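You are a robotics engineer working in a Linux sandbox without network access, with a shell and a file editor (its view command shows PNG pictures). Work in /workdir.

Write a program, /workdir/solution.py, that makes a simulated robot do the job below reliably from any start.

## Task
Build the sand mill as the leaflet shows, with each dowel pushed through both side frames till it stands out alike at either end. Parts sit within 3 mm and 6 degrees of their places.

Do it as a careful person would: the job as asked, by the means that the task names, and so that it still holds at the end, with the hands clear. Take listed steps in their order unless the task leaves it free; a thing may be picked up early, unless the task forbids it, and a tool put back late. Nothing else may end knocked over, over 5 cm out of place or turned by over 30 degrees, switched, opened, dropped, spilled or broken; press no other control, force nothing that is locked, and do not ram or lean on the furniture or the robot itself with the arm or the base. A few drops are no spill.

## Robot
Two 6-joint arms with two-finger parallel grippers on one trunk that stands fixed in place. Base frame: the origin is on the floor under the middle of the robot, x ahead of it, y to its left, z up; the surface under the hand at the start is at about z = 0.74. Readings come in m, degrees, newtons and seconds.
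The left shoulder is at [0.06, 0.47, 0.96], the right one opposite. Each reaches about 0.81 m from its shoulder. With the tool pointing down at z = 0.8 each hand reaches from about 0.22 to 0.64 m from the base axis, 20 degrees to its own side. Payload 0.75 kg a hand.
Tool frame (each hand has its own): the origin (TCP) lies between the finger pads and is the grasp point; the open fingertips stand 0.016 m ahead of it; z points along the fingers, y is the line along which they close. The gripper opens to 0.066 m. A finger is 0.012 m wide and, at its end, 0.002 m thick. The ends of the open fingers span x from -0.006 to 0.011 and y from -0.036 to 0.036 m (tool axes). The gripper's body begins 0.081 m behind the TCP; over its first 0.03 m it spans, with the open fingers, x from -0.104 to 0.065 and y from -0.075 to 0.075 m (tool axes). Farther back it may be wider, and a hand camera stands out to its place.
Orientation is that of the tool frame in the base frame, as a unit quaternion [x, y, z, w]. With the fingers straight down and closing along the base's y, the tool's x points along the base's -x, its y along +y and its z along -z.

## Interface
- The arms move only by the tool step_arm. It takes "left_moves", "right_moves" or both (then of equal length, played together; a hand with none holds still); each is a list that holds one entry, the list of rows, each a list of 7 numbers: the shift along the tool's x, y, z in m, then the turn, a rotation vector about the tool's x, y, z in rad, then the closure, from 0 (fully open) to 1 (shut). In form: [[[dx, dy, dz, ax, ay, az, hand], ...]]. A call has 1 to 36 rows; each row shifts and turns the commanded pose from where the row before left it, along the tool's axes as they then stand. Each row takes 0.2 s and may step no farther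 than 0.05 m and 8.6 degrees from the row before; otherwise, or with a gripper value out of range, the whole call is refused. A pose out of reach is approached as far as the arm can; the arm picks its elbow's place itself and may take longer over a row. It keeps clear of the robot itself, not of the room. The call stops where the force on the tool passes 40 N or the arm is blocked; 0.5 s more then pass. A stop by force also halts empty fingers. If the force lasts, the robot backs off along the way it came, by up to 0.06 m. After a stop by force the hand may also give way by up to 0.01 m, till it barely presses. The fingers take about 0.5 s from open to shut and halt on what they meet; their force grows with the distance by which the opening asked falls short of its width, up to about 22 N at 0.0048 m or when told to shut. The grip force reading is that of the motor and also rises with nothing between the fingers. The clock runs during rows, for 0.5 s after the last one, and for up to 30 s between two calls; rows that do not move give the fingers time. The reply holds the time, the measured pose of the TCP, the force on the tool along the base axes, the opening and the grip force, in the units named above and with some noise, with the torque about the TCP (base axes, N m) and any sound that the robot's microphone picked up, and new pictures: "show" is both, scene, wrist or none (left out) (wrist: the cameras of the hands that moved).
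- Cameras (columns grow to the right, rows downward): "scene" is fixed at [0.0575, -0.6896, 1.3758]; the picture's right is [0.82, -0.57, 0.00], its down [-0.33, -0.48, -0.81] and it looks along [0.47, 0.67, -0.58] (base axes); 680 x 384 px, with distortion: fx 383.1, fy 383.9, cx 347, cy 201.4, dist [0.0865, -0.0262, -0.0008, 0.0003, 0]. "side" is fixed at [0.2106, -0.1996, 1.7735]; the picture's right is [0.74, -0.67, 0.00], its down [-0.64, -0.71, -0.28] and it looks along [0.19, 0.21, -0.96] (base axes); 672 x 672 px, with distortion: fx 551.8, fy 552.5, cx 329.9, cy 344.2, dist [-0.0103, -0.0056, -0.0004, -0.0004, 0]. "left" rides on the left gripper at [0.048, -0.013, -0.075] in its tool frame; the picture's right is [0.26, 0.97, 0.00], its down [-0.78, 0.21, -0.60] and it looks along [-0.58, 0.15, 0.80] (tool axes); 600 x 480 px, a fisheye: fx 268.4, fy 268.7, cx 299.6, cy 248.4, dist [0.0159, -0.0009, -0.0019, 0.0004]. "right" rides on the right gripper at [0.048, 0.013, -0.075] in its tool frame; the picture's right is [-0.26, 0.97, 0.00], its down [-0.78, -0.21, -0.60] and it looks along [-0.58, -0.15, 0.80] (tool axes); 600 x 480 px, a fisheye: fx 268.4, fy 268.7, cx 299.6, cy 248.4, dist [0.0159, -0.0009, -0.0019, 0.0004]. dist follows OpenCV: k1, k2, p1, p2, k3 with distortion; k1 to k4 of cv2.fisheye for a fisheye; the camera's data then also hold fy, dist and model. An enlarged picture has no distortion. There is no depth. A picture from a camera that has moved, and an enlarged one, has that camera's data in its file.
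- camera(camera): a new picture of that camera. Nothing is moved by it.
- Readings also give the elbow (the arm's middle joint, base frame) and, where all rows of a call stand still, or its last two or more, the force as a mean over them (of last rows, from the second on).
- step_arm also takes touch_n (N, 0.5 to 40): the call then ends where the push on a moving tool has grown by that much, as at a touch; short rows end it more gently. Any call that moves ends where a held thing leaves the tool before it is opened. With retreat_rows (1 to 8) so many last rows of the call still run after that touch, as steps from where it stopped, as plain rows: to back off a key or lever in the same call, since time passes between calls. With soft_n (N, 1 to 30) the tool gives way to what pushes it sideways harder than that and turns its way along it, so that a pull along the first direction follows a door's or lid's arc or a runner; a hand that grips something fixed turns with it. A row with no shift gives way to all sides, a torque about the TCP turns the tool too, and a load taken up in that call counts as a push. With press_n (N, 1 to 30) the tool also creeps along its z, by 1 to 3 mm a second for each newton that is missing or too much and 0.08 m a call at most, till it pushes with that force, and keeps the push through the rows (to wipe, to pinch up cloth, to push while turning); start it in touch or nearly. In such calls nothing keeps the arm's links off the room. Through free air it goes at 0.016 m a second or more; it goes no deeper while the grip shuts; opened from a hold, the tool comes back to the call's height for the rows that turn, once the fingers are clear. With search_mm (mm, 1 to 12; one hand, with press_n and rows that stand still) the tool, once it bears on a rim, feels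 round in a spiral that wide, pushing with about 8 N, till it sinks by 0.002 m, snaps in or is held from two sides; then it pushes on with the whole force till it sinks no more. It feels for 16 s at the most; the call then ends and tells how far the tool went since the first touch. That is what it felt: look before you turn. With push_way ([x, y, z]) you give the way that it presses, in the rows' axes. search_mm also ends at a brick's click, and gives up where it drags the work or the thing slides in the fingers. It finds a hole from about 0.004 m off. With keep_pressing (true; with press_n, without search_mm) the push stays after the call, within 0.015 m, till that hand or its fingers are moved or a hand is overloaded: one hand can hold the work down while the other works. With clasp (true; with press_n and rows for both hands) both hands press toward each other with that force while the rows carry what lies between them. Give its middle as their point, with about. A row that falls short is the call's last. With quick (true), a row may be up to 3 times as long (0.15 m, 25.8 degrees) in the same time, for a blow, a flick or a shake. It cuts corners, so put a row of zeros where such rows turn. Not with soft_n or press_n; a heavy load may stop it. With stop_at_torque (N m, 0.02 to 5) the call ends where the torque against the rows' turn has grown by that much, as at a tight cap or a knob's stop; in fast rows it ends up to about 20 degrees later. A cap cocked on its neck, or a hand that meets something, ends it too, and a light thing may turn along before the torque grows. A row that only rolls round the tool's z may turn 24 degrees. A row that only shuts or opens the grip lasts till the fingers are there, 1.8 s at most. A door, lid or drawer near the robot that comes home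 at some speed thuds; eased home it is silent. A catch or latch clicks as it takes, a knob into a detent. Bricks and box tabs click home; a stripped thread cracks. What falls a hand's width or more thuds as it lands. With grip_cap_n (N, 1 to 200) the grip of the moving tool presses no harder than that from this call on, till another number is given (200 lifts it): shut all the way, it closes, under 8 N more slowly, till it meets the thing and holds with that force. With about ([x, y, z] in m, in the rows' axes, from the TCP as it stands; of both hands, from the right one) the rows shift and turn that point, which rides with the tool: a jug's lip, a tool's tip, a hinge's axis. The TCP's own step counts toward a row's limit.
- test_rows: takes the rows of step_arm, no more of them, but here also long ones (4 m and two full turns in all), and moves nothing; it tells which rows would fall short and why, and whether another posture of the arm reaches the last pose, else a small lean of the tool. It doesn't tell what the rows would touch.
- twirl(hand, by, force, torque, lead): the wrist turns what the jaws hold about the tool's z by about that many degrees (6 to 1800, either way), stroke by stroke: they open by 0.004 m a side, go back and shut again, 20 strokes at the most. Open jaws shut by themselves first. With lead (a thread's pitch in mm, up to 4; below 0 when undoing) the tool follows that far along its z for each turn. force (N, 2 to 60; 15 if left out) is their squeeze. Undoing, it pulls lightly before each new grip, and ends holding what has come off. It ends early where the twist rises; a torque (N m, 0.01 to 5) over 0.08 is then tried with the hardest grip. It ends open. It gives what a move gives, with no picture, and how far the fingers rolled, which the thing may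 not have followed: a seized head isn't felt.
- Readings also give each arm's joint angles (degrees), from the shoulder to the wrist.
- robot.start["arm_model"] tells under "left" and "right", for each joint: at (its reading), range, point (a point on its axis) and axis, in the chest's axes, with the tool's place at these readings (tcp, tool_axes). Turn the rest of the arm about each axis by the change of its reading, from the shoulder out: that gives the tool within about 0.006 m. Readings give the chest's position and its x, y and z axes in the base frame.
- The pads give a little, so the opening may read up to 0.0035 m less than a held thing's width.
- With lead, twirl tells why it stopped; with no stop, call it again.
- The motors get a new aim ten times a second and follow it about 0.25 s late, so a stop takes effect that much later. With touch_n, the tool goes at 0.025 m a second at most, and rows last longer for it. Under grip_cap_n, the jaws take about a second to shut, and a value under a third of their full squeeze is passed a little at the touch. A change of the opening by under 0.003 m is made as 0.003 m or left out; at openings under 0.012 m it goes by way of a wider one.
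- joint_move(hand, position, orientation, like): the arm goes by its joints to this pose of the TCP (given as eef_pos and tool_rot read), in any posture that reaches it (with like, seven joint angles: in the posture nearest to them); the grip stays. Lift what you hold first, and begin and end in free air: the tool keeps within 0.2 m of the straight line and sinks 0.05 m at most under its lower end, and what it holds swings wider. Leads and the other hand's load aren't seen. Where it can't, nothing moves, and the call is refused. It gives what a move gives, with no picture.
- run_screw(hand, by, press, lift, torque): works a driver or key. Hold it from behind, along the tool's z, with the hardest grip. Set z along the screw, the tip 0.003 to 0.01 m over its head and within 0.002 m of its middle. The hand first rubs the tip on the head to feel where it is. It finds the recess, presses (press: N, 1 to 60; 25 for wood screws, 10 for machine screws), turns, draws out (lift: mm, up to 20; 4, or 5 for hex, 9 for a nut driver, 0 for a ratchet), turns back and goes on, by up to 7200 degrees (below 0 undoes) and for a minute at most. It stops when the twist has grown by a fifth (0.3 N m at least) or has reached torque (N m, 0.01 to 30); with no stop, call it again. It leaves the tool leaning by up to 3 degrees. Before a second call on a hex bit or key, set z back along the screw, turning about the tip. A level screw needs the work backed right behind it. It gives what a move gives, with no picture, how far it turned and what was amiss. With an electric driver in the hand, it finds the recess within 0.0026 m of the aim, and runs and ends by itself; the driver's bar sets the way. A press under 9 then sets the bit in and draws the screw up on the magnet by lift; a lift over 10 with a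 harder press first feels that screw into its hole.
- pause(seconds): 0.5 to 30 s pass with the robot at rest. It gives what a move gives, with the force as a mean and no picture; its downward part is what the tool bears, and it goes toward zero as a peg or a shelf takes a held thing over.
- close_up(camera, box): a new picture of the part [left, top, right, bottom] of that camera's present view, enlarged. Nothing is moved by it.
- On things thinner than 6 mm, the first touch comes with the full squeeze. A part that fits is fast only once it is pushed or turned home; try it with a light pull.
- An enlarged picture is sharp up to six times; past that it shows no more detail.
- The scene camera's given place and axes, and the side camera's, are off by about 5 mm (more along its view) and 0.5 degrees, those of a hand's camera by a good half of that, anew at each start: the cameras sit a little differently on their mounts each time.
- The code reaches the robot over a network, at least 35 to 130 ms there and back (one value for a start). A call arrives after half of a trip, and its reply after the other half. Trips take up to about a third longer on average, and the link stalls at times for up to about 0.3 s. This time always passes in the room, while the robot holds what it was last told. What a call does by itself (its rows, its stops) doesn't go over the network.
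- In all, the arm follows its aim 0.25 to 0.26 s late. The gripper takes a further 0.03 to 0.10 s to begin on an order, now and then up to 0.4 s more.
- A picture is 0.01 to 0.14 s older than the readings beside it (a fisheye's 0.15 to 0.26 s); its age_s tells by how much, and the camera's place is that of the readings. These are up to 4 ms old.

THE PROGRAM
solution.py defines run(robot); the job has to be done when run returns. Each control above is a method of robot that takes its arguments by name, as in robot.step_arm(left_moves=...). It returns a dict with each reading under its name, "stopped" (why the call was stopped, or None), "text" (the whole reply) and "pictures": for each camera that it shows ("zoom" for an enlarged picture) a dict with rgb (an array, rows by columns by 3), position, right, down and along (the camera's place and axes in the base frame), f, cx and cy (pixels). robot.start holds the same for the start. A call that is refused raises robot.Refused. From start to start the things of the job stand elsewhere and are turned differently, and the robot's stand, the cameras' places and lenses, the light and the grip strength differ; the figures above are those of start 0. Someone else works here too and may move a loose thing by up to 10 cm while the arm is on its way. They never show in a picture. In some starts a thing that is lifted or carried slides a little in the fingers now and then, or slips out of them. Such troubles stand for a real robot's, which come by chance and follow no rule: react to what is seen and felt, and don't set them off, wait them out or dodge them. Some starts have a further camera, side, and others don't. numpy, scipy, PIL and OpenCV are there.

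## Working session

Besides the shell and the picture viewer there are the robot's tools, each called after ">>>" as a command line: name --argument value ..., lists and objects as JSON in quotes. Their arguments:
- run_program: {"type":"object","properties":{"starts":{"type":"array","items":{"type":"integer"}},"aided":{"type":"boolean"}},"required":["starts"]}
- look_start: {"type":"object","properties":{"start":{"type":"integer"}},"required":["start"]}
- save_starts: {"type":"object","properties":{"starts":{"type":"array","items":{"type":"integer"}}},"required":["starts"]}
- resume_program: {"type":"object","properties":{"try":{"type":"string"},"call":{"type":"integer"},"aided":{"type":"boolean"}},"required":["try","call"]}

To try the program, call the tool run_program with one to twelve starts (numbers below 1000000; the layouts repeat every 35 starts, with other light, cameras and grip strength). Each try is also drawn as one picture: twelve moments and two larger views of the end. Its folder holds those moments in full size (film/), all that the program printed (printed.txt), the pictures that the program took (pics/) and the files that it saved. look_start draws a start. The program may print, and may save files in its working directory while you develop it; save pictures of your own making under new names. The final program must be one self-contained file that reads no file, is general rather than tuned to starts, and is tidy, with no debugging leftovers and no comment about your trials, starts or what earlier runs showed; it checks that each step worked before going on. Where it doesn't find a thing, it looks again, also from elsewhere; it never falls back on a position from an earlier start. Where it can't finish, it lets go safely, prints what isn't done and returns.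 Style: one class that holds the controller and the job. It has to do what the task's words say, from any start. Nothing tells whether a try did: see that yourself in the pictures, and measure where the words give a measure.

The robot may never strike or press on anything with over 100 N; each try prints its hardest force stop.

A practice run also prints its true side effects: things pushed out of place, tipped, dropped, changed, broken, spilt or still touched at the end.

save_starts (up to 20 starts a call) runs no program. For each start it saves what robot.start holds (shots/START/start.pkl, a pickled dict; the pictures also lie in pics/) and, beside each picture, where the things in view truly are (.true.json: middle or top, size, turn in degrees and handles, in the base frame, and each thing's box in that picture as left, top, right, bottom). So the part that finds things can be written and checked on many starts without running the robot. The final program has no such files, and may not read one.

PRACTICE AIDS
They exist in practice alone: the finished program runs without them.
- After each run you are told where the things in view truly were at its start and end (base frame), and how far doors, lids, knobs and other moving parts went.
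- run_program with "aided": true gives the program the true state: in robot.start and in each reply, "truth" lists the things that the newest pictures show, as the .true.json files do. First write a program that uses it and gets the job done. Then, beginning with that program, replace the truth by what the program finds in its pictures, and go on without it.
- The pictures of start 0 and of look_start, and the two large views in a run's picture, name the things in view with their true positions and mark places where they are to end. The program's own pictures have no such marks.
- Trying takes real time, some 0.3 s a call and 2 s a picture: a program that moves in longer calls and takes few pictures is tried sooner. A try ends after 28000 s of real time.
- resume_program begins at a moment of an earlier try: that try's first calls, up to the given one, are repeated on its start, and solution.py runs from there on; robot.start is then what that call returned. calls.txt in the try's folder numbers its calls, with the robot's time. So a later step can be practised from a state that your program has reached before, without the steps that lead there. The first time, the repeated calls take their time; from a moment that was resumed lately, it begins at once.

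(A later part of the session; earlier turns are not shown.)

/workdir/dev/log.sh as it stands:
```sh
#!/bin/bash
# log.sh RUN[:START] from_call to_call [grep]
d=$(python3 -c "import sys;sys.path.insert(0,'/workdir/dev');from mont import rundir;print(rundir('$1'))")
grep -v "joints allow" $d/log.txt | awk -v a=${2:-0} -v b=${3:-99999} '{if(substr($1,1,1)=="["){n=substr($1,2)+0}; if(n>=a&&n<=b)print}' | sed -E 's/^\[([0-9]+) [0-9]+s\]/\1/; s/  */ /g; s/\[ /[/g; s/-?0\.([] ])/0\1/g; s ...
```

>>> run_program --starts '[79,80,81,82,83,84,85,86,87,88,89,90]' --aided true

```text
start 79: the simulator could not run this start; take another

start 80: the simulator could not run this start; take another

start 81: the simulator could not run this start; take another

start 82: the simulator could not run this start; take another

start 83: the program ran to its end; ended at 1778 s after 1184 calls; force stops 0; side effects: none; picture: runs/058_start83/film.png
truly, at the start (base frame, m): mill base middle [0.55, 0.104, 0.749], turned -64.0 degrees; catch tray middle [0.356, 0.36, 0.753], turned -54.0 degrees; side frame middle [0.541, 0.398, 0.836], turned -90.0 degrees; side frame middle [0.487, 0.398, 0.836], turned -90.0 degrees; paddle wheel middle [0.349, -0.323, 0.768], turned 47.0 degrees; paddle wheel middle [0.476, -0.216, 0.772], turned -90.0 degrees; dowel middle [0.358, -0.048, 0.755], turned -87.0 degrees; dowel middle [0.361, -0.092, 0.755], turned -87.0 degrees; dowel middle [0.364, -0.136, 0.755], turned -87.0 degrees; dowel middle [0.366, -0.18, 0.755], turned -87.0 degrees; top deck middle [0.658, -0.143, 0.755], turned -118.0 degrees; sand hopper middle [0.304, 0.482, 0.762], turned 166.0 degrees; sand sieve middle [0.66, 0.311, 0.75], turned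 2.0 degrees; dowel rest middle [0.362, -0.114, 0.748], turned -87.0 degrees; frame rack middle [0.514, 0.398, 0.749], turned -90.0 degrees; wheel cradle middle [0.476, -0.167, 0.745], turned -90.0 degrees
truly, at the end (base frame, m): mill base middle [0.387, 0.076, 0.749], turned 8.0 degrees; catch tray middle [0.387, 0.077, 0.759], turned -172.0 degrees; side frame middle [0.391, 0.047, 0.836], turned 8.0 degrees; side frame middle [0.384, 0.101, 0.836], turned 8.0 degrees; paddle wheel middle [0.411, 0.076, 0.811], turned 122.0 degrees; paddle wheel middle [0.346, 0.072, 0.801], turned -172.0 degrees; dowel middle [0.412, 0.075, 0.812], turned -172.0 degrees; dowel middle [0.371, 0.003, 0.853], turned -172.0 degrees; dowel middle [0.364, -0.137, 0.755], turned -87.0 degrees; dowel middle [0.366, -0.181, 0.755], turned -87.0 degrees; top deck middle [0.658, -0.143, 0.755], turned -118.0 degrees; sand hopper middle [0.304, 0.482, 0.762], turned 166.0 degrees; sand sieve middle [0.66, 0.311, 0.75], turned 2.0 degrees
Setback: the tray doesn't sit in its place
Setback: the dowel 3 doesn't go through
Setback: the red isn't where it was
Setback: the red isn't where it was
Setback: the red isn't where it was
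Setback: the red isn't where it was
Setback: the red isn't where it was
Setback: the red isn't where it was
Setback: the red isn't where it was
NOT DONE ['tray', 'frame 1', 'frame 2', 'dowel 4', 'yellow', 'dowel 3', 'red'] t 1777.6 calls 1184 cpu 258.124862546

start 84: the simulator could not run this start; take another

start 85: the simulator could not run this start; take another

start 86: the simulator could not run this start; take another

start 87: the program ran to its end; ended at 1844 s after 1205 calls; force stops 0; side effects: none; picture: runs/058_start87/film.png
truly, at the start (base frame, m): mill base middle [0.459, 0.018, 0.749], turned 84.0 degrees; catch tray middle [0.337, -0.034, 0.753], turned 89.0 degrees; side frame middle [0.626, 0.356, 0.836], turned -88.0 degrees; side frame middle [0.572, 0.354, 0.836], turned -88.0 degrees; paddle wheel middle [0.574, 0.01, 0.768], turned 107.0 degrees; paddle wheel middle [0.351, -0.375, 0.768], turned 31.0 degrees; dowel middle [0.374, -0.142, 0.755], turned -93.0 degrees; dowel middle [0.372, -0.186, 0.755], turned -93.0 degrees; dowel middle [0.369, -0.23, 0.755], turned -93.0 degrees; dowel middle [0.366, -0.274, 0.755], turned -93.0 degrees; top deck middle [0.676, -0.16, 0.755], turned -67.0 degrees; sand hopper middle [0.718, 0.297, 0.762], turned -51.0 degrees; sand sieve middle [0.375, 0.182, 0.75], turned 122.0 degrees; dowel rest middle [0.37, -0.207, 0.748], turned -93.0 degrees; wheel cradle middle [0.505, -0.22, 0.745], turned -90.0 degrees; frame rack middle [0.599, 0.355, 0.749], turned -88.0 degrees
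truly, at the end (base frame, m): mill base middle [0.447, 0.166, 0.749], turned 160.0 degrees; catch tray middle [0.447, 0.165, 0.759], turned 160.0 degrees; side frame middle [0.439, 0.143, 0.836], turned -20.0 degrees; side frame middle [0.456, 0.19, 0.836], turned -20.0 degrees; paddle wheel middle [0.47, 0.159, 0.811], turned -16.0 degrees; paddle wheel middle [0.423, 0.176, 0.851], turned 160.0 degrees; dowel middle [0.469, 0.157, 0.812], turned 160.0 degrees; dowel middle [0.423, 0.176, 0.852], turned -20.0 degrees; dowel middle [0.369, -0.232, 0.755], turned -94.0 degrees; dowel middle [0.366, -0.276, 0.755], turned -94.0 degrees; top deck middle [0.676, -0.16, 0.755], turned -67.0 degrees; sand hopper middle [0.718, 0.297, 0.762], turned -51.0 degrees; sand sieve middle [0.438, 0.257, 0.75], turned 115.0 degrees
Setback: the sieve isn't where it was
Setback: the dowel 1 doesn't go through
Setback: the dowel 1 doesn't go home
Setback: the arm stopped in row 22 (right hand): the held thing left the tool; the commanded pose is now the measured one
Setback: the deck is out of reach
Setback: the deck is out of reach
Setback: the deck is out of reach
Setback: the deck is out of reach
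Setback: the deck is out of reach
Setback: the deck is out of reach
Setback: the deck is out of reach
Setback: the deck is out of reach
NOT DONE ['tray', 'frame 1', 'frame 2', 'dowel 1', 'yellow', 'dowel 2', 'red'] t 1843.8 calls 1205 cpu 237.218810939

start 88: the program ran to its end; ended at 1483 s after 1041 calls; force stops 0; side effects: none; picture: runs/058_start88/film.png
truly, at the start (base frame, m): mill base middle [0.546, -0.009, 0.749], turned -84.0 degrees; catch tray middle [0.407, -0.061, 0.753], turned 89.0 degrees; side frame middle [0.515, 0.318, 0.836], turned -88.0 degrees; side frame middle [0.461, 0.316, 0.836], turned -88.0 degrees; paddle wheel middle [0.296, -0.412, 0.768], turned -122.0 degrees; paddle wheel middle [0.632, -0.222, 0.768], turned 107.0 degrees; dowel middle [0.318, -0.102, 0.755], turned -85.0 degrees; dowel middle [0.322, -0.146, 0.755], turned -85.0 degrees; dowel middle [0.326, -0.19, 0.755], turned -85.0 degrees; dowel middle [0.33, -0.234, 0.755], turned -85.0 degrees; top deck middle [0.545, -0.278, 0.755], turned -94.0 degrees; sand hopper middle [0.325, 0.27, 0.762], turned -18.0 degrees; sand sieve middle [0.622, 0.272, 0.75], turned -130.0 degrees; dowel rest middle [0.324, -0.167, 0.748], turned -85.0 degrees; frame rack middle [0.488, 0.317, 0.749], turned -88.0 degrees; wheel cradle middle [0.455, -0.27, 0.745], turned -90.0 degrees
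truly, at the end (base frame, m): mill base middle [0.374, 0.11, 0.749], turned 1.0 degrees; catch tray middle [0.374, 0.109, 0.759], turned -179.0 degrees; side frame middle [0.375, 0.084, 0.836], turned -179.0 degrees; side frame middle [0.374, 0.135, 0.836], turned -179.0 degrees; paddle wheel middle [0.35, 0.111, 0.811], turned -179.0 degrees; paddle wheel middle [0.4, 0.112, 0.851], turned -179.0 degrees; dowel middle [0.35, 0.109, 0.812], turned -179.0 degrees; dowel middle [0.4, 0.111, 0.852], turned -179.0 degrees; dowel middle [0.3, 0.108, 0.909], turned 1.0 degrees; dowel middle [0.448, 0.111, 0.909], turned -179.0 degrees; top deck middle [0.374, 0.11, 0.901], turned -179.0 degrees; sand hopper middle [0.388, 0.11, 0.912], turned -65.0 degrees; sand sieve middle [0.388, 0.11, 0.937], turned -39.0 degrees
DONE ['tray', 'frame 1', 'frame 2', 'dowel 4', 'yellow', 'dowel 3', 'red', 'deck', 'dowel 2', 'dowel 1', 'hopper', 'sieve'] t 1482.6 calls 1041 cpu 210.967827487

start 89: the program ran to its end; ended at 1555 s after 1171 calls; force stops 0; side effects: none; picture: runs/058_start89/film.png
truly, at the start (base frame, m): mill base middle [0.376, -0.041, 0.749], turned -129.0 degrees; catch tray middle [0.306, 0.166, 0.753], turned 172.0 degrees; side frame middle [0.527, 0.292, 0.836], turned -95.0 degrees; side frame middle [0.473, 0.297, 0.836], turned -95.0 degrees; paddle wheel middle [0.398, -0.397, 0.768], turned 14.0 degrees; paddle wheel middle [0.586, -0.111, 0.768], turned -5.0 degrees; dowel middle [0.288, -0.238, 0.755], turned -89.0 degrees; dowel middle [0.288, -0.282, 0.755], turned -89.0 degrees; dowel middle [0.289, -0.326, 0.755], turned -89.0 degrees; dowel middle [0.29, -0.37, 0.755], turned -89.0 degrees; top deck middle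 [0.547, -0.258, 0.755], turned -97.0 degrees; sand hopper middle [0.335, 0.25, 0.762], turned 45.0 degrees; sand sieve middle [0.232, 0.295, 0.75], turned -72.0 degrees; wheel cradle middle [0.405, -0.27, 0.745], turned -90.0 degrees; dowel rest middle [0.289, -0.303, 0.748], turned -89.0 degrees; deck rest middle [0.547, -0.258, 0.746], turned -97.0 degrees
truly, at the end (base frame, m): mill base middle [0.326, -0.068, 0.749], turned 179.0 degrees; catch tray middle [0.326, -0.068, 0.759], turned -1.0 degrees; side frame middle [0.326, -0.093, 0.836], turned -1.0 degrees; side frame middle [0.327, -0.043, 0.836], turned -1.0 degrees; paddle wheel middle [0.35, -0.07, 0.811], turned -1.0 degrees; paddle wheel middle [0.3, -0.069, 0.851], turned 179.0 degrees; dowel middle [0.35, -0.068, 0.812], turned 179.0 degrees; dowel middle [0.3, -0.068, 0.852], turned 179.0 degrees; dowel middle [0.4, -0.07, 0.909], turned -1.0 degrees; dowel middle [0.252, -0.066, 0.909], turned -1.0 degrees; top deck middle [0.326, -0.068, 0.901], turned -1.0 degrees; sand hopper middle [0.312, -0.067, 0.912], turned 88.0 degrees; sand sieve middle [0.313, -0.068, 0.937], turned 17.0 degrees
Setback: the red isn't where it was
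DONE ['tray', 'frame 1', 'frame 2', 'dowel 4', 'yellow', 'dowel 3', 'red', 'deck', 'dowel 2', 'dowel 1', 'hopper', 'sieve'] t 1554.7 calls 1171 cpu 241.455796169

start 90: the program ran to its end; ended at 1494 s after 1074 calls; force stops 0; side effects: none; picture: runs/058_start90/film.png
truly, at the start (base frame, m): mill base middle [0.479, -0.077, 0.749], turned -12.0 degrees; catch tray middle [0.608, 0.103, 0.753], turned 106.0 degrees; side frame middle [0.524, 0.225, 0.836], turned -90.0 degrees; side frame middle [0.47, 0.225, 0.836], turned -90.0 degrees; paddle wheel middle [0.265, -0.163, 0.768], turned 66.0 degrees; paddle wheel middle [0.397, -0.208, 0.768], turned -55.0 degrees; dowel middle [0.269, -0.286, 0.755], turned -86.0 degrees; dowel middle [0.272, -0.33, 0.755], turned -86.0 degrees; dowel middle [0.275, -0.373, 0.755], turned -86.0 degrees; dowel middle [0.279, -0.417, 0.755], turned -86.0 degrees; top deck middle [0.537, -0.357, 0.755], turned -85.0 degrees; sand hopper middle [0.388, 0.383, 0.762], turned -47.0 degrees; sand sieve middle [0.244, -0.013, 0.75], turned -116.0 degrees; wheel cradle middle [0.405, -0.322, 0.745], turned -90.0 degrees; dowel rest middle [0.274, -0.351, 0.748], turned -86.0 degrees; deck rest middle [0.537, -0.357, 0.746], turned -85.0 degrees
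truly, at the end (base frame, m): mill base middle [0.414, -0.083, 0.749], turned -14.0 degrees; catch tray middle [0.414, -0.083, 0.759], turned 166.0 degrees; side frame middle [0.408, -0.108, 0.836], turned -14.0 degrees; side frame middle [0.42, -0.059, 0.836], turned -14.0 degrees; paddle wheel middle [0.437, -0.091, 0.811], turned -14.0 degrees; paddle wheel middle [0.389, -0.078, 0.851], turned -14.0 degrees; dowel middle [0.438, -0.089, 0.812], turned 166.0 degrees; dowel middle [0.389, -0.076, 0.852], turned 166.0 degrees; dowel middle [0.486, -0.1, 0.909], turned 166.0 degrees; dowel middle [0.342, -0.065, 0.909], turned -14.0 degrees; top deck middle [0.415, -0.083, 0.901], turned -14.0 degrees; sand hopper middle [0.401, -0.081, 0.912], turned 15.0 degrees; sand sieve middle [0.401, -0.08, 0.937], turned 69.0 degrees; dowel rest middle [0.273, -0.352, 0.748], turned -86.0 degrees
DONE ['tray', 'frame 1', 'frame 2', 'dowel 4', 'yellow', 'dowel 3', 'red', 'deck', 'dowel 2', 'dowel 1', 'hopper', 'sieve'] t 1493.9 calls 1074 cpu 223.849691063
```

```bash
cd /workdir; ls runs | grep 058; for s in 79 80 84; do ls runs/058_start$s 2>/dev/null | head -5; tail -2 runs/058_start$s/log.txt 2>/dev/null | cut -c1-200; done; free -m; W=150 dev/log.sh 058:83 0 900 'FED|ENTERED|centred|short|creep|braced|TEXT|SETBACK|axle|resume|pull_out|SITE' | awk '/axle/{n++} n>=2' | head -90
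```

```text
058_start79
058_start80
058_start81
058_start82
058_start83
058_start84
058_start85
058_start86
058_start87
058_start88
058_start89
058_start90
log.txt
matches.pkl
pics
pics.pkl
printed.txt
[21 33s] put_aside tray
[21 33s] move tray
log.txt
pics
printed.txt
solution.py
[20 29s]    sighting leaflet 4.2 m0.32 [639.2 -80.1  19.2] 30
[20 29s]    sighting leaflet 0.0 m0.32 [395.6 -37.    1.7] 30
log.txt
pics
printed.txt
solution.py
[21 33s]    sighting rest 9.5 m0.47 [ 323.6 -190.8   88.5] 90
[21 33s]    sighting rest 7.4 m0.45 [ 321.1 -273.2   84.1] 90
               total        used        free      shared  buff/cache   available
Mem:            3987         383        3540          13         321        3604
Swap:              0           0           0
495 SAVED 495_axle
495 axle dowel 3 high axle red
496 creep left [0.24 -1.16 -4.36]
502 creep left [0.24 -0.88 0.21]
524 creep right [1.04 -0.62 -0.13]
525 creep right [-0.84 0.15 -0.95]
541 creep left [0.21 -0.69 -0.69]
551 creep left [-0.5 0.66 -0.18]
555 creep right [1.07 0.26 0.13]
558 creep right [0.82 0.41 0.19]
569 short left [-9.95 2.47 -8.86] [-31.58 37.26 25.41 -11.5 56.56 20.08]
570 creep right [-1.52 -0.51 -0.3 ]
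573 creep right [0.62 0.37 0.1 ]
595 centred 0.65 [0 0 -0.1] [0.33 -0.09 0.62]
603 creep left [0.27 0.23 -0.83]
610 creep left [0.25 -0.28 -0.64]
613 ENTERED 0.37 72.21 [-0.1 0.5] [377.2 96. 1.2]
620 centred 0.9 [-0.2 0 -0.1] [0.78 -0.22 -0.12]
623 FED 0 0 left 51.8 [0.9 -71.7 -0.2 1.1 0.5] [3. -1.4 0.2] [1. 1.5] [377.6 95.9 1.2]
623 creep left [2.72 -2.01 0.21]
626 FED 1 1 left 50.0 [1.1 -70.8 -0.4 1.5 0.6] [4.8 -0.3 -0.4] [1.4 2.8] [378.8 96. 1.4]
626 creep left [2.98 -2.55 0.24]
634 centred 0.7 [0.3 -0.2 0.2] [0.48 0.76 -0.21]
637 FED 0 0 left 50.9 [0.7 -71.1 -0.2 0.8 0.1] [1.6 -0.9 0.4] [0.6 1.4] [379.3 95.8 1.6]
637 creep left [1.72 -1.11 -0.24]
640 FED 1 1 left 49.4 [1.2 -69.5 0.3 -0.4 -0.1] [3.1 0 0.9] [0.8 1.5] [379.8 95.7 1.8]
640 creep left [1.79 -0.95 -0.43]
651 centred 0.85 [0 -0.2 -0.1] [0.38 -0.75 0.83]
654 FED 2 0 left 51.2 [0.6 -70.7 -0.2 0.4 0.3] [2.7 -1.7 1.4] [1.2 1.2] [379.7 95.8 1.7]
654 creep left [2.42 -2.08 0.09]
657 FED 3 1 left 50.2 [0.5 -70.2 0.2 1.2 0.2] [2.9 -0.9 1.5] [1.5 2. ] [380.4 95.9 1.8]
657 creep left [0.96 -1.67 -0.28]
664 centred 0.65 [-0.1 -0.2 0.3] [0.3 0.06 -0.02]
667 FED 4 0 left 50.1 [0.5 -69.9 -0.1 0.1 -0.1] [1.2 -1.3 0.5] [1.2 1.6] [380.8 95.6 2. ]
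667 creep left [1.53 -1.37 -0.16]
670 FED 5 1 left 48.6 [0.3 -68.8 -0.7 0.8 -0.5] [2.2 -0.6 0.3] [2. 2.7] [382.2 95.6 2.3]
670 creep left [2.52 -2.06 0.07]
679 centred 0.75 [0 -0.1 0 ] [0.12 0.05 0.32]
682 FED 6 0 left 49.3 [1.1 -69.2 -0.5 0.7 0.8] [1.4 -1. 0.2] [1.3 1.7] [382.4 95.6 2.4]
682 creep left [1.71 -2.29 0.59]
685 FED 7 1 left 47.9 [1.3 -67.7 -0.4 0.6 0.5] [3. -0.2 0.4] [1.9 2.1] [382.6 95.6 2.5]
685 creep left [1.8 -1.45 0 ]
696 centred 0.85 [-0.1 0 -0.1] [-0.44 -0.52 -0.63]
699 FED 0 0 left 48.9 [0.4 -68.6 0.1 0 0 ] [1.7 -1.5 0.1] [1.2 1.3] [382.7 95.8 2.4]
699 creep left [2.58 -2.04 -0.04]
702 FED 1 1 left 46.5 [1.3 -66.9 -0.7 1. 0.7] [2.1 -0.6 0 ] [1.3 2.2] [383.7 95.9 2.7]
702 creep left [1.6 -1.57 -0.29]
705 FED 2 0 left 43.1 [1.1 -63.9 -0.8 1.3 0.8] [1. -0.2 -0.1] [0.6 2. ] [384.2 95.9 2.8]
705 creep left [-0.6 0.37 -0.09]
708 FED 0 0 left 41.7 [1.2 -62.9 -0.6 1.1 0.7] [1.1 0.4 -0.1] [0.9 2.8] [385.5 96.1 3.1]
708 creep left [1.67 -1.32 -0.28]
711 FED 1 1 left 41.0 [0.9 -62.2 -1.4 2.2 0.8] [0.9 0.4 -0.2] [1.5 3.4] [387.1 96.3 3.1]
711 creep left [1.33 -0.89 0.06]
719 centred 0.7 [0.2 -0.1 -0.3] [0.6 1. -0.68]
722 FED 0 0 left 42.8 [0.3 -63.1 -0.5 0.9 -0.1] [1.2 -0.9 -0.8] [1. 1.8] [387.9 96.2 3.4]
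722 creep left [1.58 -1.22 0.83]
725 FED 1 1 left 41.6 [0.6 -62.2 -0.3 0.5 0.3] [1.1 -0.4 -0.6] [1.1 2.2] [389. 96.1 3.5]
725 creep left [0.82 -0.73 -0.13]
736 centred 0.85 [0 0 0] [0.42 0.13 -0.83]
739 FED 2 0 left 42.8 [0.2 -62.7 -0.4 0.6 -0.1] [0.9 -1. -0.5] [1.3 1.6] [389.4 96. 3.7]
739 creep left [1.02 -1.67 -0.01]
742 FED 3 1 left 41.6 [0.2 -61.8 -0.3 0.6 -0.2] [1. -0.7 -0.4] [1.5 2.1] [390.5 95.9 4. ]
742 creep left [1.18 -0.66 -0.06]
752 centred 0.8 [0.1 0 -0.1] [0.04 0.8 -0.33]
755 FED 4 0 left 42.0 [0.3 -61.8 -0.5 0.9 -0.2] [1.4 -1.2 0 ] [1.7 1.8] [391.3 95.6 4.5]
755 creep left [2.31 -1.36 0.13]
758 FED 5 1 left 40.7 [0.6 -60.8 -0.8 1.3 0.4] [1.5 -0.7 0.1] [1.9 2.5] [392.3 95.7 4.7]
758 SAVED 758_axle
758 SETBACK ("the dowel 3 doesn't go through",) ['assemble', 'g', 'g', 'axle', 'g', 'push_home'] 
759 pull_out right
763 FED 0 0 left -20.8 [-0.2 -61.5 -0.3 0.4 0 ] [0 2. 0.4] [-0.1 -0.5] [392.1 95.6 4.6]
766 FED 1 1 left -20.8 [-0.3 -63.7 0.6 -0.7 -1. ] [-0.5 4.3 0.2] [-0.1 -3. ] [392.5 95.6 4.8]
773 centred 0.65 [0.2 -0.1 -0.1] [0.6 0.22 -0.06]
776 FED 2 0 left -20.4 [-0.1 -63.9 0.5 -0.6 -0.4] [1.7 3.8 1.2] [-1.1 -4. ] [391.9 94.9 4.8]
779 FED 3 1 left -20.0 [-0.4 -65.5 0.2 -0.2 -0.7] [3.2 5.5 1.9] [-0.3 -4.5] [391.1 92.7 5.1]
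779 creep left [0.52 0.69 -1.04]
787 centred 0.7 [0.1 -0.2 -0.1] [0.51 0.71 -0.62]
790 FED 4 0 left -19.7 [-0.5 -65.6 0.3 -0.3 -0.7] [1.5 3.9 0.3] [0 -3.9] [390.2 91.1 5.4]
793 FED 5 1 left -19.2 [-0.9 -67. 0.3 -0.2 -1.1] [3.4 6.6 0.9] [0.8 -4.2] [388.3 88.3 6. ]
800 centred 0.65 [0.1 0.1 0.2] [0.11 0.7 0.49]
803 FED 6 0 left -19.0 [-0.5 -66.5 0.3 -0.2 -0.5] [0.4 4.6 1. ] [0.1 -4. ] [387.4 86.6 6.4]
806 FED 0 1 left -18.6 [-0.3 -67.6 0.2 -0.2 -0.2] [1.7 6.5 1.1] [0.6 -4.4] [386.5 84.4 6.8]
813 centred 0.65 [0.2 0 0 ] [0.31 -0.82 -0.62]
816 FED 1 0 left -18.3 [-0.7 -67.3 0.3 -0.3 -0.7] [1.2 3.8 -0.9] [0.2 -4.1] [385.1 82.7 7.2]
816 creep left [-0.09 -0.66 0.71]
819 FED 2 1 left -17.8 [-1. -68.9 0.1 0.1 -1. ] [2.7 6.6 -0.1] [1.3 -4.2] [383.1 79.8 8.3]
819 creep left [-0.29 0.1 -0.76]
832 creep right [-0.5 0.52 -1.55]
838 resume dowel 3
862 SETBACK ("the red isn't where it was", 'red') ['g', 'g', 'recover', 'g', 'settle', 'g', 'resume', 'catch', 'g', 'grip'] 
```

```bash
cd /workdir && ls && wc -l src/*.py
```

```text
__pycache__
dev
pics
runs
shots
solution.py
src
src_bak_0700
src_bak_1000
src_bak_1230
src_bak_1300
src_bak_1530
src_bak_1600
src_bak_1800
start0
tmp
tools_layout.py
tools_overview.py
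    94 src/a_head.py
   222 src/b_shapes.py
   280 src/c_vision.py
   147 src/c_vision2.py
   186 src/d_arm.py
    98 src/d_holds.py
   252 src/e_core.py
   123 src/f_sight.py
   188 src/f_sight2.py
   173 src/g_plan.py
   226 src/h_handle.py
   100 src/h_site.py
   560 src/i_job.py
   156 src/k_run.py
  2805 total
```

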